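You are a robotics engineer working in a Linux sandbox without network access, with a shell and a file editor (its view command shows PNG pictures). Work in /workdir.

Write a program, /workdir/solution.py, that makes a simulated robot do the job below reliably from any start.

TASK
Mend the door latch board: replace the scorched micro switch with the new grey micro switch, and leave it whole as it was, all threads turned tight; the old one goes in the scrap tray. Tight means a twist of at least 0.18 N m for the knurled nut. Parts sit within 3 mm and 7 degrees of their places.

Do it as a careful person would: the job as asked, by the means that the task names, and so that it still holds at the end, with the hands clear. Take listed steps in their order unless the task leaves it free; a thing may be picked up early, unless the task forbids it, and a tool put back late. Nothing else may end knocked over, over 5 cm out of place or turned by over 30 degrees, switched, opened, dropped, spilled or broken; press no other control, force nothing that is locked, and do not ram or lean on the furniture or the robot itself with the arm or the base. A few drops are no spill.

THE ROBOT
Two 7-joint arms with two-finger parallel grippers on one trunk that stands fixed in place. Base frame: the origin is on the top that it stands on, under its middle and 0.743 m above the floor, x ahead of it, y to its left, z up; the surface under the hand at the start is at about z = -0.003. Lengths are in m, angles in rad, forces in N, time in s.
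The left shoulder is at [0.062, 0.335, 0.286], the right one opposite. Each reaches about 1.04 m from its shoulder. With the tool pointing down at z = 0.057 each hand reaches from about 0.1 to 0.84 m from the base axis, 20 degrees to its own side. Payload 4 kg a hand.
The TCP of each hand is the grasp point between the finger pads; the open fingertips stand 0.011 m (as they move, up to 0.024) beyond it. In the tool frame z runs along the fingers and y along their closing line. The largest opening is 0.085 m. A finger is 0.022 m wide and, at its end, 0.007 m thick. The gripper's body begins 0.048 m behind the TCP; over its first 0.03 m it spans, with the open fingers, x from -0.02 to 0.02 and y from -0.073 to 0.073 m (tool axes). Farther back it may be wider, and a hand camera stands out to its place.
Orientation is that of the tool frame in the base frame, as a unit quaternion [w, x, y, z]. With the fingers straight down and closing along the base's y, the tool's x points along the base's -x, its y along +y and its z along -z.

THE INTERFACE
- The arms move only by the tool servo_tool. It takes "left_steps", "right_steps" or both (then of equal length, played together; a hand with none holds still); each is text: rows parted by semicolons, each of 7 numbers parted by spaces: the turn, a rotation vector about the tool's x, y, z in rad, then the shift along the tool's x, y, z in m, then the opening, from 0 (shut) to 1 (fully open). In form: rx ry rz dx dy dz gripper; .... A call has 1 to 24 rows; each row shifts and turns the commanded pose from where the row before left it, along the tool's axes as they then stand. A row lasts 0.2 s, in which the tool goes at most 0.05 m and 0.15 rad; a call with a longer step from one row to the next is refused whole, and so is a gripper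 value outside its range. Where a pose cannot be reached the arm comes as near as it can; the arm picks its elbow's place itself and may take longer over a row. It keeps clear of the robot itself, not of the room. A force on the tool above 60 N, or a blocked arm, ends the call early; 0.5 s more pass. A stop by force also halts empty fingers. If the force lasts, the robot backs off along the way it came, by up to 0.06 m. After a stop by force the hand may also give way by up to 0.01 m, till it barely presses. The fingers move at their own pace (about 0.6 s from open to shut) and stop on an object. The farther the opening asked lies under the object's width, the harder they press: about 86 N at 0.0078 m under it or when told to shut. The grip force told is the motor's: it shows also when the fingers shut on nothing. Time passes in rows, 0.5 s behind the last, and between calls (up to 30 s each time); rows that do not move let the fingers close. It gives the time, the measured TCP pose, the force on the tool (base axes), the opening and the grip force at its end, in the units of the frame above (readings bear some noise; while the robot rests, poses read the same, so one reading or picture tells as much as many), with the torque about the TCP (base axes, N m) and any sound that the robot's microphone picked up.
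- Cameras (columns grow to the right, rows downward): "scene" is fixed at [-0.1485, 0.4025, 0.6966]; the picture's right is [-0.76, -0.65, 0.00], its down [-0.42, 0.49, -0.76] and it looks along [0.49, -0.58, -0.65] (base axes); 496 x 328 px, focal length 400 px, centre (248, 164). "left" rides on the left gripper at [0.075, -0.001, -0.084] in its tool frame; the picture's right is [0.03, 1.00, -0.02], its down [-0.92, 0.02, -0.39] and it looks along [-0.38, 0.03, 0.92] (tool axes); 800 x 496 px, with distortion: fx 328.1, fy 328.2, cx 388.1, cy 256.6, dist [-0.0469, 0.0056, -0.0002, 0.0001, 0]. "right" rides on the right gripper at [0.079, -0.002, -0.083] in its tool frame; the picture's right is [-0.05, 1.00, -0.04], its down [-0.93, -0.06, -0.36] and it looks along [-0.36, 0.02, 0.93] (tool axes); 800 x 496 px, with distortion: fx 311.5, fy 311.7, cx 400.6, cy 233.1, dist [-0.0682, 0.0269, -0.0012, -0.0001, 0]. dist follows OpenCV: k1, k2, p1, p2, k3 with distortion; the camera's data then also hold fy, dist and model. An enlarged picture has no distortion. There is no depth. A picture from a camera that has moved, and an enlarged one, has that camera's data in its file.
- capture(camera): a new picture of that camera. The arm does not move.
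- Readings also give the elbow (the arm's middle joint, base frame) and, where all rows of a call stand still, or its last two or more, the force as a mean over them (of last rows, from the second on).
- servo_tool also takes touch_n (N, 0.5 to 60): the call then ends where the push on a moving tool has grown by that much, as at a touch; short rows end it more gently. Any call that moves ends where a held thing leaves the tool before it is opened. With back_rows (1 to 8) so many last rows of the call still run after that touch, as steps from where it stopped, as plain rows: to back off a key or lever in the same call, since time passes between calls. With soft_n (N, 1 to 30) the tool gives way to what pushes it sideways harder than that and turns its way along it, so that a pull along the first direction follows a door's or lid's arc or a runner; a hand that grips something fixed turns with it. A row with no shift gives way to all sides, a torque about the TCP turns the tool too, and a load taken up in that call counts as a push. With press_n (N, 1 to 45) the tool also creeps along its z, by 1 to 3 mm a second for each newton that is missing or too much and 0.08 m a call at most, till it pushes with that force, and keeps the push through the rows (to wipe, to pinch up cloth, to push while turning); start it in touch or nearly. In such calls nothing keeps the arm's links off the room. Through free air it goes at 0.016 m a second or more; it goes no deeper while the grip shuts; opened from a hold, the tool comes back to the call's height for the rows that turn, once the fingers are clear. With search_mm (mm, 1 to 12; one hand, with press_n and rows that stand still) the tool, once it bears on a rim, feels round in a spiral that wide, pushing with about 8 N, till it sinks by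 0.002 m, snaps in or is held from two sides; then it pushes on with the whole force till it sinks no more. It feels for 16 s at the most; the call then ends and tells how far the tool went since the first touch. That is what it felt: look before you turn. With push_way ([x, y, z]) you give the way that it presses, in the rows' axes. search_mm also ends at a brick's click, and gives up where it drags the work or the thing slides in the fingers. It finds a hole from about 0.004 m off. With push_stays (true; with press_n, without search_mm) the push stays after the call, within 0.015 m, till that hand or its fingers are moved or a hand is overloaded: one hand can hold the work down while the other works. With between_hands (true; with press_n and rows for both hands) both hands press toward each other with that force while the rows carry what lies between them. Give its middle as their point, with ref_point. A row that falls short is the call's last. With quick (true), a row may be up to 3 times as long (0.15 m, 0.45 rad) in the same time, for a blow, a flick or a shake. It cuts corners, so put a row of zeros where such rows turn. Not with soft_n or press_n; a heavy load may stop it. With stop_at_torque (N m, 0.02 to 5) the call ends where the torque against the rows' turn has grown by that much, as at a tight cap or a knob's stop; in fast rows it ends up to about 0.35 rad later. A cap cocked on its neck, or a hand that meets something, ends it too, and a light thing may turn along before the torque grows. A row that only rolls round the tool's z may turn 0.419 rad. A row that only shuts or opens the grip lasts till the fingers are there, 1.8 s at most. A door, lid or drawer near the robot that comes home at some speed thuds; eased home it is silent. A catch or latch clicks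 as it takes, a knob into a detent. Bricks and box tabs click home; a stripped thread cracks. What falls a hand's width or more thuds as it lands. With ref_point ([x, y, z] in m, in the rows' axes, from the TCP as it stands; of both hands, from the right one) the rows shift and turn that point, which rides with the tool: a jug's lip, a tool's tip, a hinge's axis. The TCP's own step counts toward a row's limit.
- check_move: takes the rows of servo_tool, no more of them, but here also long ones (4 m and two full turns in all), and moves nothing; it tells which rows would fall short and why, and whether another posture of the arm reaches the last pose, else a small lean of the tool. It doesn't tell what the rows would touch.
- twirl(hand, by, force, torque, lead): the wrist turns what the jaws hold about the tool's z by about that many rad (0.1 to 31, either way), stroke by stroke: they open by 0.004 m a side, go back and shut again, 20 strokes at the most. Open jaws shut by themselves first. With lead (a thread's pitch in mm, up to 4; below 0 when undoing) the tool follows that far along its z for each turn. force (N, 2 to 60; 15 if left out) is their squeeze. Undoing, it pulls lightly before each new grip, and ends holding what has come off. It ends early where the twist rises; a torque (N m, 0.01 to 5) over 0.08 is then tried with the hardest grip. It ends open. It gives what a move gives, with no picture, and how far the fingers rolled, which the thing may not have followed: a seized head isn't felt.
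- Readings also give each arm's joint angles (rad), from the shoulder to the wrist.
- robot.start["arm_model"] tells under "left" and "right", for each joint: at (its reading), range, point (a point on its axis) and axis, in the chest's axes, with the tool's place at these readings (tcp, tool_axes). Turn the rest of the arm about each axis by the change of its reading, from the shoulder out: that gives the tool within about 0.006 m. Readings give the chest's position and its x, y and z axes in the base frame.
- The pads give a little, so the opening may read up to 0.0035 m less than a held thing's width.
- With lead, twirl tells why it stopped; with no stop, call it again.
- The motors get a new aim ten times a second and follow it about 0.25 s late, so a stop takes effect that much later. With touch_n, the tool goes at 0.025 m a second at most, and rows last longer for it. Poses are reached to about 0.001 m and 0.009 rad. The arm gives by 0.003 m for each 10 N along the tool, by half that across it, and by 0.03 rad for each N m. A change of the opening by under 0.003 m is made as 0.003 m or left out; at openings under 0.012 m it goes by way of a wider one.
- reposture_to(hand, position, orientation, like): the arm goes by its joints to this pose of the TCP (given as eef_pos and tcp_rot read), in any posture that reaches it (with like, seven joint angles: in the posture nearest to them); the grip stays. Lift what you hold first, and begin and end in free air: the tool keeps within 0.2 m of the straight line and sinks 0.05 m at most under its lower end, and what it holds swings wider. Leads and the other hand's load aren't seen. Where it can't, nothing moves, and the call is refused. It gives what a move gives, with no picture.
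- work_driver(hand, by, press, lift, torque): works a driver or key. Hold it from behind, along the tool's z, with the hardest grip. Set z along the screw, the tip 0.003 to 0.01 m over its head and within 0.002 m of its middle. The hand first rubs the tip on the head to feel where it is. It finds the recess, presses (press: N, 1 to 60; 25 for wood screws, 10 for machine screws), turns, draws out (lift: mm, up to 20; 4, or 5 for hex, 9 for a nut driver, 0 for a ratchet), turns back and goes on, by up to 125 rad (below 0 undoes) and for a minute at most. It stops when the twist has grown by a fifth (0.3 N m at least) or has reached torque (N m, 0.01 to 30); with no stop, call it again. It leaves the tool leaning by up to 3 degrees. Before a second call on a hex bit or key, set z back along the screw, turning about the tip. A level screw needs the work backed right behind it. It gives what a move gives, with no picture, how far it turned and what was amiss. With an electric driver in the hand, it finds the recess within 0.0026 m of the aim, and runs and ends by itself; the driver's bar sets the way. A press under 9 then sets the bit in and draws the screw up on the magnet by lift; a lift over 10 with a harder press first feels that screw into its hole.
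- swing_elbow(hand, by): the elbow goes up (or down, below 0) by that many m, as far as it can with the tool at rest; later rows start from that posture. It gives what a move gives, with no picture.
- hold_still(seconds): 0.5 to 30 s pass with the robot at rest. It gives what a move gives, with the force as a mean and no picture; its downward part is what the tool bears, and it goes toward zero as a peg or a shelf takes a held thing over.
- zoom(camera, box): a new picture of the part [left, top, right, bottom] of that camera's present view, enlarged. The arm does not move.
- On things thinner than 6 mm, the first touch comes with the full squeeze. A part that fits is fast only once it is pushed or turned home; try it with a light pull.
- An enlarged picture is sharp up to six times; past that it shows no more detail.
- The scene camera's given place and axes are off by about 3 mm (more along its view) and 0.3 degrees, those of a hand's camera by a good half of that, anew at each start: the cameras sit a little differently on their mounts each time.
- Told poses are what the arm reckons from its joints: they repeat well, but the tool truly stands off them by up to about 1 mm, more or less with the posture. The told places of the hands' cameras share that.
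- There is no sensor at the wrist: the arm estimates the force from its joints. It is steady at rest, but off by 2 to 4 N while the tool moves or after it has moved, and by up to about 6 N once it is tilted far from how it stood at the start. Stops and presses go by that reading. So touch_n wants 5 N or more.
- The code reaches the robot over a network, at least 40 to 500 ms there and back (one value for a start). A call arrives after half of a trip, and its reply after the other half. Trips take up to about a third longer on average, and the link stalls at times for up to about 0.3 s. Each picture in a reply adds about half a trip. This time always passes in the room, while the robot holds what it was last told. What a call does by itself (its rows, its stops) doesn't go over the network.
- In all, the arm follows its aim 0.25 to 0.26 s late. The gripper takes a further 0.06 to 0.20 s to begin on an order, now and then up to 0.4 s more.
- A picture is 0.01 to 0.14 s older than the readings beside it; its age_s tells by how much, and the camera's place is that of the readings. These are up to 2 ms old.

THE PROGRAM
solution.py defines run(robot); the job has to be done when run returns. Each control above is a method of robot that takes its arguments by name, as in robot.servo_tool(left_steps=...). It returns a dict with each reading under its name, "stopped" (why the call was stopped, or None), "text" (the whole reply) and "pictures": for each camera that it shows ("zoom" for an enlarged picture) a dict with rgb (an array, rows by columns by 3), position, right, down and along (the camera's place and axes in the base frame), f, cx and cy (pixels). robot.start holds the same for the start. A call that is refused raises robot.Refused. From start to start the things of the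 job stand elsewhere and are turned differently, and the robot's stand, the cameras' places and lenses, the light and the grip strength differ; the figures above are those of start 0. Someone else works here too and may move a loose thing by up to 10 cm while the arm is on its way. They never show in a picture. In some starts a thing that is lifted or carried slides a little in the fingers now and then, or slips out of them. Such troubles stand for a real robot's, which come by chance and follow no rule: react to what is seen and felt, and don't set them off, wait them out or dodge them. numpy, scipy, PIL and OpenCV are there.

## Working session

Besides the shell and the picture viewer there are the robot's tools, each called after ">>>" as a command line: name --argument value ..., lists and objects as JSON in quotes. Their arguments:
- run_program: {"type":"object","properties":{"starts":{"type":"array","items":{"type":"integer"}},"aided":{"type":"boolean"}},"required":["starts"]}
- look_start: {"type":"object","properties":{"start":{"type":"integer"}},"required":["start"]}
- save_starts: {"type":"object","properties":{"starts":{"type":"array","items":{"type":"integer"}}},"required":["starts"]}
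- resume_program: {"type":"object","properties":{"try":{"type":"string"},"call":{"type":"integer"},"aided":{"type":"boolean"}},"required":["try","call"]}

Start 0 reads:
time_s: 0.0
left_eef_pos: [0.5387, 0.0712, 0.2882]
left_tcp_rot: [0.0, 0.0, 1.0, 0.0]
left_wrist_force: [0.0, 0.0, 0.0]
left_torque: [0.0, 0.01, -0.01]
left_gripper_width: 0.0851
left_grasp_force: 0.0
left_joint angles: [0.29, 0.621, -0.408, 1.098, 0.234, 1.466, 2.489]
left_elbow: [0.2951, 0.266, 0.6291]
right_eef_pos: [0.4553, -0.2967, 0.3193]
right_tcp_rot: [0.001, 0.0, 1.0, 0.0]
right_wrist_force: [0.0, 0.0, -0.1]
right_torque: [-0.01, 0.01, 0.0]
right_gripper_width: 0.0851
right_grasp_force: 0.1
right_joint angles: [-0.782, 0.59, -1.459, 1.548, 0.588, 1.527, 2.459]
right_elbow: [0.2149, -0.499, 0.6388]
chest position: [-0.0001, 0.0001, 0.2858]
chest axes: [[1.0, -0.0001, 0.0], [0.0001, 1.0, 0.0], [0.0, 0.0, 1.0]]
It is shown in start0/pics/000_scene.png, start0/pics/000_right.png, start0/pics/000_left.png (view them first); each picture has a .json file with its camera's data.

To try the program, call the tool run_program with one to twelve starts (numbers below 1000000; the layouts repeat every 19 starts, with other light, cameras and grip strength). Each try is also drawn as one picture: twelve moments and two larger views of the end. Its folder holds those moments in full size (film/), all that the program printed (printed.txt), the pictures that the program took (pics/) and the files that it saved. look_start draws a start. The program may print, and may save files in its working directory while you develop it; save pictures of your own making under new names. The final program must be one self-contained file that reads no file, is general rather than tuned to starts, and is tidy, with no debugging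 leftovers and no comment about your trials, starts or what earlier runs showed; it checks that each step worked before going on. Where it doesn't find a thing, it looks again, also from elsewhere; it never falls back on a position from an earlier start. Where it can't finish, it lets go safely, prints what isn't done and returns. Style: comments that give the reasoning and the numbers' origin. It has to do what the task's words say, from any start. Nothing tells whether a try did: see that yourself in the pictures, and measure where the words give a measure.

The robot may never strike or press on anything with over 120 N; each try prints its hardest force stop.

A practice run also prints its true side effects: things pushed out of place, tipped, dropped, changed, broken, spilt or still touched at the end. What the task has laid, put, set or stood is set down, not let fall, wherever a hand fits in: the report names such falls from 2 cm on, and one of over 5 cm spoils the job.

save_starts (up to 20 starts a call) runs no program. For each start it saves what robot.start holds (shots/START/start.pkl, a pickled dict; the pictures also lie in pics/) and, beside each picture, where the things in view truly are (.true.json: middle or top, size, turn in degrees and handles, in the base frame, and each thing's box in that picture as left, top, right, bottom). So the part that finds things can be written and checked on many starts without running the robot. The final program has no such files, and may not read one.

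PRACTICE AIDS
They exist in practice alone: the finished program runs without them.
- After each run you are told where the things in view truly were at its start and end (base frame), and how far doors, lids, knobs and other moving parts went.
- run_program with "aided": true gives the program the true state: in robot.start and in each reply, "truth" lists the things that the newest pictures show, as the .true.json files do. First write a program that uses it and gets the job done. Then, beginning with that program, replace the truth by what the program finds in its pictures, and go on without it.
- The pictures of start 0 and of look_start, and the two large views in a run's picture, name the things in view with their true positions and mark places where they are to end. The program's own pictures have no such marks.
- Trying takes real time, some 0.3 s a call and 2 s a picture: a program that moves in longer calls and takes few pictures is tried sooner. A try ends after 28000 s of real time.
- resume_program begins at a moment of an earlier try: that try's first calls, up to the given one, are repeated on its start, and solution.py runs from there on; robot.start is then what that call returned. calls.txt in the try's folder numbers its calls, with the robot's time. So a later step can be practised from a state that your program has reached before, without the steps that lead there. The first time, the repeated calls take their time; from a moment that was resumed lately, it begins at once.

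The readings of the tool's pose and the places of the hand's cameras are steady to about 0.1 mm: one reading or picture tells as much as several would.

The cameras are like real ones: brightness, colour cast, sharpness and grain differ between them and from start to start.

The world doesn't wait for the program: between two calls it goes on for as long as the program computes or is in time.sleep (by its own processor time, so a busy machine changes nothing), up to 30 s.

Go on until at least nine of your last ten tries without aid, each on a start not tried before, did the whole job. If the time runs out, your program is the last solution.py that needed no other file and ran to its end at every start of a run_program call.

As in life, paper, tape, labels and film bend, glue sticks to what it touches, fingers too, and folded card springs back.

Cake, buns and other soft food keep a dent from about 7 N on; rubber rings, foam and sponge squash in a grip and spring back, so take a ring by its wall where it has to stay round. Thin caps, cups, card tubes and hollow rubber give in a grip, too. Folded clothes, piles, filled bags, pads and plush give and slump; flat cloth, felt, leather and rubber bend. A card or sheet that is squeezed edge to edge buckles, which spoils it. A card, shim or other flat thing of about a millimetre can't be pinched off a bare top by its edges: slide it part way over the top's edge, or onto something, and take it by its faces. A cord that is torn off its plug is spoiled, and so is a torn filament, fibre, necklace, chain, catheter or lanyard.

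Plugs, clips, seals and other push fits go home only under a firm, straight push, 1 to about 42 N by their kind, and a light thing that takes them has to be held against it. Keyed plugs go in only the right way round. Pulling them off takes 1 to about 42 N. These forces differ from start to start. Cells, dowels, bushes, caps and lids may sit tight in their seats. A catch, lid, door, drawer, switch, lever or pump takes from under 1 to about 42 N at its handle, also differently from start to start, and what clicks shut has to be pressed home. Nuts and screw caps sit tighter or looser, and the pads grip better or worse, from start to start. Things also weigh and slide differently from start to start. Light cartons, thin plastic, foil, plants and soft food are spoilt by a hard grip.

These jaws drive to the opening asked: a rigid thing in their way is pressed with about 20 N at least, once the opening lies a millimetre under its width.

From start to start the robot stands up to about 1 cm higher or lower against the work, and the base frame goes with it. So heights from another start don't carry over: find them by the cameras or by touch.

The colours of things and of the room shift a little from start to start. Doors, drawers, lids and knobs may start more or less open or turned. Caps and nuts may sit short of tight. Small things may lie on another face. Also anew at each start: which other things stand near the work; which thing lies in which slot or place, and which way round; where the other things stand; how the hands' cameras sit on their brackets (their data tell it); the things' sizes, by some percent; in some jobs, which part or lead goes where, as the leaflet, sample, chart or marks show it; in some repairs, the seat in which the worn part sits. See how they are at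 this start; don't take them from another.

```bash
cd /workdir; ls -laR . | head -50; cat start0/pics/*.json; nproc; free -g; python3 -c "import cv2, scipy, numpy; print(cv2.__version__, scipy.__version__, numpy.__version__)"
```

```text
.:
total 16
drwxr-xr-x  4 agent agent 4096 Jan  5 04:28 .
drwxr-xr-x 22 root  root  4096 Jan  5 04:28 ..
drwxr-xr-x  2 agent agent 4096 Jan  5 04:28 pics
drwxr-xr-x  3 agent agent 4096 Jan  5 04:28 start0

./pics:
total 8
drwxr-xr-x 2 agent agent 4096 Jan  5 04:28 .
drwxr-xr-x 4 agent agent 4096 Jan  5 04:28 ..

./start0:
total 12
drwxr-xr-x 3 agent agent 4096 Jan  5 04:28 .
drwxr-xr-x 4 agent agent 4096 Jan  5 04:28 ..
drwxr-xr-x 2 agent agent 4096 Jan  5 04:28 pics

./start0/pics:
total 1272
drwxr-xr-x 2 agent agent   4096 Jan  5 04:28 .
drwxr-xr-x 3 agent agent   4096 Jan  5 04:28 ..
-rw-r--r-- 1 agent agent    275 Jan  1  1970 000_left.json
-rw-r--r-- 1 agent agent 465417 Jan  1  1970 000_left.png
-rw-r--r-- 1 agent agent    277 Jan  1  1970 000_right.json
-rw-r--r-- 1 agent agent 567367 Jan  1  1970 000_right.png
-rw-r--r-- 1 agent agent    199 Jan  1  1970 000_scene.json
-rw-r--r-- 1 agent agent 245052 Jan  1  1970 000_scene.png
{"position": [0.4628, 0.0699, 0.3718], "right": [-0.027, 0.9994, 0.0234], "down": [0.9229, 0.0159, 0.3848], "along": [0.3841, 0.032, -0.9227], "f": 328.1, "cx": 388.1, "cy": 256.6, "fy": 328.2, "dist": [-0.0469, 0.0056, -0.0002, 0.0001, 0], "model": "radial", "age_s": 0.022}{"position": [0.3749, -0.2985, 0.4026], "right": [0.0501, 0.9979, 0.0424], "down": [0.93, -0.0621, 0.3622], "along": [0.3641, 0.0213, -0.9311], "f": 311.5, "cx": 400.6, "cy": 233.1, "fy": 311.7, "dist": [-0.0682, 0.0269, -0.0012, -0.0001, 0], "model": "radial", "age_s": 0.038}{"position": [-0.1485, 0.4025, 0.6966], "right": [-0.7602, -0.6497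, 0.0], "down": [-0.4208, 0.4924, -0.7619], "along": [0.495, -0.5792, -0.6477], "f": 400.0, "cx": 248.0, "cy": 164.0, "age_s": 0.043}2
               total        used        free      shared  buff/cache   available
Mem:               3           0           3           0           0           3
Swap:              0           0           0
4.12.0 1.16.1 2.3.5
```

View /workdir/start0/pics/000_scene.png

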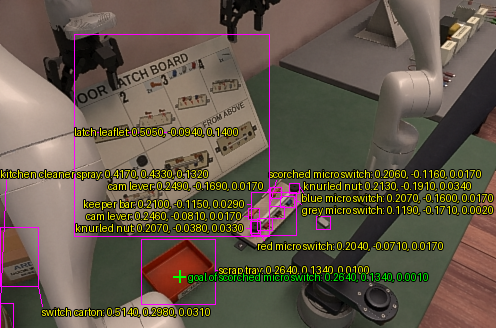

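View /workdir/start0/pics/000_right.png

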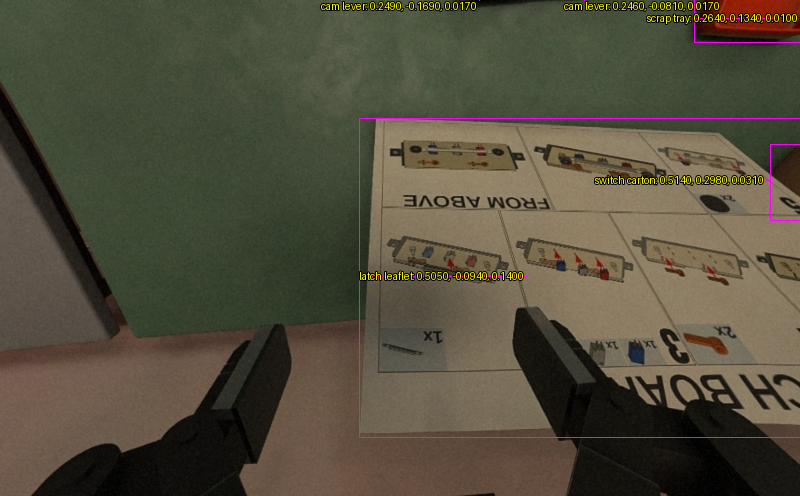

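View /workdir/start0/pics/000_left.png

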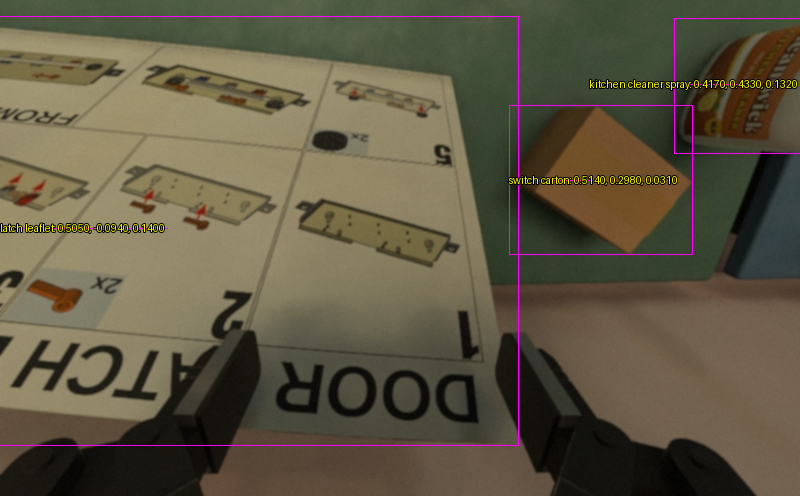

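>>> save_starts --starts '[0,1,2,3,4,5,6,7,8,9,10,11,12,13,14,15,16,17,18,19]'

```text
shots/0: start.pkl, pics/000_scene.true.json, pics/000_right.true.json, pics/000_left.true.json
shots/1: start.pkl, pics/000_scene.true.json, pics/000_right.true.json, pics/000_left.true.json
shots/2: start.pkl, pics/000_scene.true.json, pics/000_right.true.json, pics/000_left.true.json
shots/3: start.pkl, pics/000_scene.true.json, pics/000_right.true.json, pics/000_left.true.json
shots/4: start.pkl, pics/000_scene.true.json, pics/000_right.true.json, pics/000_left.true.json
shots/5: start.pkl, pics/000_scene.true.json, pics/000_right.true.json, pics/000_left.true.json
shots/6: start.pkl, pics/000_scene.true.json, pics/000_right.true.json, pics/000_left.true.json
shots/7: start.pkl, pics/000_scene.true.json, pics/000_right.true.json, pics/000_left.true.json
shots/8: start.pkl, pics/000_scene.true.json, pics/000_right.true.json, pics/000_left.true.json
shots/9: start.pkl, pics/000_scene.true.json, pics/000_right.true.json, pics/000_left.true.json
shots/10: start.pkl, pics/000_scene.true.json, pics/000_right.true.json, pics/000_left.true.json
shots/11: start.pkl, pics/000_scene.true.json, pics/000_right.true.json, pics/000_left.true.json
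shots/12: start.pkl, pics/000_scene.true.json, pics/000_right.true.json, pics/000_left.true.json
shots/13: start.pkl, pics/000_scene.true.json, pics/000_right.true.json, pics/000_left.true.json
shots/14: start.pkl, pics/000_scene.true.json, pics/000_right.true.json, pics/000_left.true.json
shots/15: start.pkl, pics/000_scene.true.json, pics/000_right.true.json, pics/000_left.true.json
shots/16: start.pkl, pics/000_scene.true.json, pics/000_right.true.json, pics/000_left.true.json
shots/17: start.pkl, pics/000_scene.true.json, pics/000_right.true.json, pics/000_left.true.json
shots/18: start.pkl, pics/000_scene.true.json, pics/000_right.true.json, pics/000_left.true.json
shots/19: start.pkl, pics/000_scene.true.json, pics/000_right.true.json, pics/000_left.true.json
```

```bash
cd /workdir; ls shots/0 shots/0/pics; cat shots/0/pics/000_scene.true.json; echo; python3 -c "
import pickle
d=pickle.load(open('shots/0/start.pkl','rb'))
for k,v in d.items():
    if k!='pictures': print(k,':',v)
for k,v in d['pictures'].items(): print(k,{a:(b if a!='rgb' else b.shape) for a,b in v.items()})
"
```

```text
shots/0:
pics
start.pkl

shots/0/pics:
000_left.json
000_left.png
000_left.true.json
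000_right.json
000_right.png
000_right.true.json
000_scene.json
000_scene.png
000_scene.true.json
{"time_s": 0.0, "things": [{"name": "cam lever", "centre": [0.246, -0.081, 0.017], "size": [0.036, 0.013, 0.011], "yaw": -88.0, "tilt": 0, "foot_top_z": [0.012, 0.023], "box": [248, 208, 259, 219]}, {"name": "cam lever", "centre": [0.249, -0.169, 0.017], "size": [0.036, 0.013, 0.011], "yaw": -88.0, "tilt": 0, "foot_top_z": [0.012, 0.023], "box": [270, 187, 281, 198]}, {"name": "red micro switch", "centre": [0.204, -0.071, 0.017], "size": [0.034, 0.017, 0.01], "yaw": -178.0, "tilt": 0, "foot_top_z": [0.012, 0.021], "box": [257, 218, 272, 230]}, {"name": "grey micro switch", "centre": [0.119, -0.171, 0.002], "size": [0.034, 0.017, 0.01], "yaw": -8.0, "tilt": 0, "foot_top_z": [-0.003, 0.006], "box": [316, 216, 330, 229]}, {"name": "blue micro switch", "centre": [0.207, -0.16, 0.017], "size": [0.034, 0.017, 0.01], "yaw": -178.0, "tilt": 0, "foot_top_z": [0.012, 0.021], "box": [280, 196, 294, 207]}, {"name": "keeper bar", "centre": [0.21, -0.115, 0.029], "size": [0.169, 0.011, 0.015], "yaw": -88.0, "tilt": 0, "foot_top_z": [0.021, 0.036], "box": [251, 192, 296, 235]}, {"name": "knurled nut", "centre": [0.207, -0.038, 0.033], "size": [0.023, 0.022, 0.015], "yaw": -88.0, "tilt": 0, "foot_top_z": [0.026, 0.041], "box": [250, 221, 260, 233]}, {"name": "knurled nut", "centre": [0.213, -0.191, 0.034], "size": [0.023, 0.022, 0.015], "yaw": 6.0, "tilt": 0, "foot_top_z": [0.026, 0.041], "box": [289, 183, 299, 193]}, {"name": "scorched micro switch", "centre": [0.206, -0.116, 0.017], "size": [0.034, 0.017, 0.01], "yaw": -178.0, "tilt": 0, "foot_top_z": [0.012, 0.021], "box": [269, 206, 284, 218]}, {"name": "latch scrap", "top": [0.264, 0.134, 0.001], "size": [0.11, 0.09], "yaw": -97.0}, {"name":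 "latch leaflet", "centre": [0.505, -0.094, 0.14], "size": [0.452, 0.207, 0.285], "yaw": -95.0, "tilt": 0, "foot_top_z": [-0.003, 0.282], "box": [74, 34, 269, 236]}, {"name": "switch carton", "centre": [0.514, 0.298, 0.031], "size": [0.133, 0.089, 0.069], "yaw": -118.0, "tilt": 0, "foot_top_z": [-0.003, 0.066], "box": [0, 227, 38, 286]}, {"name": "scrap tray", "centre": [0.264, 0.134, 0.01], "size": [0.116, 0.096, 0.027], "yaw": -97.0, "tilt": 0, "foot_top_z": [-0.003, 0.024], "box": [141, 239, 215, 304]}, {"name": "kitchen cleaner spray", "centre": [0.328, 0.364, 0.132], "size": [0.111, 0.058, 0.27], "yaw": -173.0, "tilt": 0, "foot_top_z": [-0.003, 0.267], "box": [0, 236, 58, 328]}]}
stopped : None
text : time_s: 0.0
left_eef_pos: [0.5387, 0.0712, 0.2882]
left_tcp_rot: [0.0, 0.0, 1.0, 0.0]
left_wrist_force: [0.0, 0.0, 0.0]
left_torque: [0.0, 0.01, -0.01]
left_gripper_width: 0.0851
left_grasp_force: 0.0
left_joint angles: [0.29, 0.621, -0.408, 1.098, 0.234, 1.466, 2.489]
left_elbow: [0.2951, 0.266, 0.6291]
right_eef_pos: [0.4553, -0.2967, 0.3193]
right_tcp_rot: [0.001, 0.0, 1.0, 0.0]
right_wrist_force: [0.0, 0.0, -0.1]
right_torque: [-0.01, 0.01, 0.0]
right_gripper_width: 0.0851
right_grasp_force: 0.1
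right_joint angles: [-0.782, 0.59, -1.459, 1.548, 0.588, 1.527, 2.459]
right_elbow: [0.2149, -0.499, 0.6388]
chest position: [-0.0001, 0.0001, 0.2858]
chest axes: [[1.0, -0.0001, 0.0], [0.0001, 1.0, 0.0], [0.0, 0.0, 1.0]]
time_s : 0.0
left_eef_pos : [0.5387, 0.0712, 0.2882]
left_tcp_rot : [0.0, 0.0, 1.0, 0.0]
left_wrist_force : [0.0, 0.0, 0.0]
left_torque : [0.0, 0.01, -0.01]
left_gripper_width : 0.0851
left_grasp_force : 0.0
left_joint angles : [0.29, 0.621, -0.408, 1.098, 0.234, 1.466, 2.489]
left_elbow : [0.2951, 0.266, 0.6291]
right_eef_pos : [0.4553, -0.2967, 0.3193]
right_tcp_rot : [0.001, 0.0, 1.0, 0.0]
right_wrist_force : [0.0, 0.0, -0.1]
right_torque : [-0.01, 0.01, 0.0]
right_gripper_width : 0.0851
right_grasp_force : 0.1
right_joint angles : [-0.782, 0.59, -1.459, 1.548, 0.588, 1.527, 2.459]
right_elbow : [0.2149, -0.499, 0.6388]
chest position : [-0.0001, 0.0001, 0.2858]
chest axes : [[1.0, -0.0001, 0.0], [0.0001, 1.0, 0.0], [0.0, 0.0, 1.0]]
arm_model : {'left': {'at': [0.29007, 0.62186, -0.40788, 1.09729, 0.23457, 1.46625, 2.48936], 'range': [[-3.05433, 3.05433], [-2.19911, 2.19911], [-3.05433, 3.05433], [0.03491, 2.53073], [-3.05433, 3.05433], [-2.04204, 2.04204], [-3.05433, 3.05433]], 'point': [[0.06, 0.33, -0.1283], [0.0615, 0.3352, 0.0], [0.1808, 0.3062, 0.171], [0.2946, 0.2661, 0.3435], [0.4556, 0.1352, 0.323], [0.5392, 0.0711, 0.3119], [0.5389, 0.071, 0.1444]], 'axis': [[0.0, 0.0, -1.0], [0.286, 0.9582, 0.0], [0.5582, -0.1666, 0.8128], [0.5714, 0.7875, -0.231], [0.7899, -0.6041, -0.1053], [0.6075, 0.7943, 0.0], [-0.0008, 0.0006, -1.0]], 'slides': [False, False, False, False, False, False, False], 'tcp': [0.5388, 0.0711, 0.0024], 'tool_axes': [[-1.0, 0.0006, 0.0008], [0.0006, 1.0, 0.0006], [-0.0008, 0.0006, -1.0]]}, 'right': {'at': [-0.78226, 0.59062, -1.45857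, 1.54741, 0.58748, 1.52664, 2.45952], 'range': [[-3.05433, 3.05433], [-2.19911, 2.19911], [-3.05433, 3.05433], [0.03491, 2.53073], [-3.05433, 3.05433], [-2.04204, 2.04204], [-3.05433, 3.05433]], 'point': [[0.06, -0.33, -0.1283], [0.0562, -0.3338, 0.0], [0.1348, -0.4209, 0.1748], [0.2147, -0.4993, 0.353], [0.3731, -0.3638, 0.3476], [0.4552, -0.2969, 0.343], [0.4552, -0.2967, 0.1756]], 'axis': [[0.0, 0.0, 1.0], [0.7049, 0.7093, 0.0], [-0.395, 0.3926, -0.8305], [-0.5064, 0.6612, 0.5534], [-0.7755, -0.6299, 0.043], [-0.6305, 0.7762, -0.0004], [-0.0012, -0.0004, 1.0]], 'slides': [False, False, False, False, False, False, False], 'tcp': [0.4554, -0.2967, 0.0335], 'tool_axes': [[-1.0, -0.0001, -0.0012], [-0.0001, 1.0, 0.0004], [0.0012, 0.0004, -1.0]]}}
scene {'position': array([-0.1485,  0.4025,  0.6966]), 'right': array([-0.7602, -0.6497,  0.    ]), 'down': array([-0.4208,  0.4924, -0.7619]), 'along': array([ 0.495 , -0.5792, -0.6477]), 'f': 400.0, 'cx': 248.0, 'cy': 164.0, 'age_s': 0.043, 'rgb': (328, 496, 3)}
right {'position': array([ 0.3749, -0.2985,  0.4026]), 'right': array([0.0501, 0.9979, 0.0424]), 'down': array([ 0.93  , -0.0621,  0.3622]), 'along': array([ 0.3641,  0.0213, -0.9311]), 'f': 311.5, 'cx': 400.6, 'cy': 233.1, 'fy': 311.7, 'dist': array([-0.0682,  0.0269, -0.0012, -0.0001,  0.    ]), 'model': 'radial', 'age_s': 0.038, 'rgb': (496, 800, 3)}
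left {'position': array([0.4628, 0.0699, 0.3718]), 'right': array([-0.027 ,  0.9994,  0.0234]), 'down': array([0.9229, 0.0159, 0.3848]), 'along': array([ 0.3841,  0.032 , -0.9227]), 'f': 328.1, 'cx': 388.1, 'cy': 256.6, 'fy': 328.2, 'dist': array([-0.0469,  0.0056, -0.0002,  0.0001,  0.    ]), 'model': 'radial', 'age_s': 0.022, 'rgb': (496, 800, 3)}
```

```bash
cd /workdir; mkdir -p dev; python3 -c "
import pickle,json,numpy as np
from PIL import Image
ims=[]
for s in range(20):
    d=pickle.load(open(f'shots/{s}/start.pkl','rb'))
    ims.append(d['pictures']['scene']['rgb'])
    print(s,d['left_eef_pos'],d['right_eef_pos'],d['pictures']['scene']['position'],d['pictures']['scene']['along'])
for k in range(2):
    rows=[np.hstack(ims[k*12+i*3:k*12+i*3+3]) for i in range(4) if len(ims[k*12+i*3:k*12+i*3+3])==3]
    if k==1: rows.append(np.hstack(ims[18:20]+[ims[0]*0]))
    Image.fromarray(np.vstack(rows)).save(f'dev/scenes{k}.png')
"
```

```text
0 [0.5387, 0.0712, 0.2882] [0.4553, -0.2967, 0.3193] [-0.1485  0.4025  0.6966] [ 0.495  -0.5792 -0.6477]
1 [0.5409, -0.051, 0.3278] [0.3917, -0.4492, 0.2997] [0.0074 0.2921 0.8257] [ 0.2533 -0.5421 -0.8013]
2 [0.5394, -0.062, 0.3091] [0.4261, -0.4649, 0.2785] [-0.4103 -0.1181  0.7028] [ 0.7903  0.026  -0.6122]
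3 [0.3762, -0.0032, 0.2591] [0.4344, -0.4524, 0.2847] [-0.2147  0.2173  0.7598] [ 0.5816 -0.4302 -0.6904]
4 [0.5084, 0.1928, 0.2519] [0.4341, -0.1511, 0.2578] [0.0625 0.4649 0.754 ] [ 0.3711 -0.5861 -0.7203]
5 [0.4595, -0.0181, 0.3618] [0.3957, -0.6162, 0.299] [-0.1116  0.206   0.9118] [ 0.3896 -0.4232 -0.818 ]
6 [0.5432, 0.0175, 0.3082] [0.4528, -0.4564, 0.281] [-0.1565  0.4061  0.7532] [ 0.4646 -0.5794 -0.6697]
7 [0.3748, -0.0343, 0.2657] [0.4272, -0.4449, 0.3099] [-0.482  -0.168   1.1479] [ 0.6087  0.0856 -0.7887]
8 [0.4382, 0.1411, 0.2879] [0.399, -0.228, 0.3204] [0.9483 0.403  0.7921] [-0.4875 -0.4974 -0.7176]
9 [0.5385, -0.072, 0.3076] [0.4766, -0.5135, 0.3128] [-0.1289  0.773   1.4021] [ 0.26   -0.6178 -0.7421]
10 [0.4726, 0.2693, 0.2669] [0.4262, -0.1729, 0.3231] [2.000e-04 5.125e-01 7.659e-01] [ 0.3607 -0.5976 -0.7161]
11 [0.5373, 0.0796, 0.3306] [0.4545, -0.4326, 0.2789] [-0.0418  0.3532  0.7917] [ 0.4074 -0.53   -0.7438]
12 [0.3769, 0.2638, 0.3402] [0.4447, -0.1135, 0.3074] [-0.2055  0.1442  0.5634] [ 0.8397 -0.0376 -0.5418]
13 [0.4311, 0.6165, 0.2701] [0.3731, 0.0474, 0.2944] [-0.3603  0.1856  0.6678] [ 0.7817 -0.1366 -0.6085]
14 [0.4088, 0.2115, 0.3509] [0.4345, -0.149, 0.304] [1.2019 0.4581 1.0573] [-0.5713 -0.3217 -0.7551]
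15 [0.5439, -0.0067, 0.3297] [0.4096, -0.4381, 0.3226] [-0.3704 -0.259   0.617 ] [ 0.8298  0.1265 -0.5436]
16 [0.5395, -0.063, 0.2873] [0.3984, -0.515, 0.3226] [ 0.107  -0.807   0.7166] [ 0.3561  0.6903 -0.6299]
17 [0.4367, 0.1447, 0.2826] [0.5115, -0.1829, 0.25] [-0.0233 -0.3979  0.84  ] [ 0.3776  0.4612 -0.8029]
18 [0.4436, 0.1201, 0.2635] [0.4724, -0.333, 0.2885] [-0.1148  0.3643  0.8139] [ 0.4241 -0.5172 -0.7434]
19 [0.5354, 0.0915, 0.2685] [0.4971, -0.3548, 0.2856] [-0.0788  0.3221  0.8278] [ 0.4141 -0.4663 -0.7817]
```

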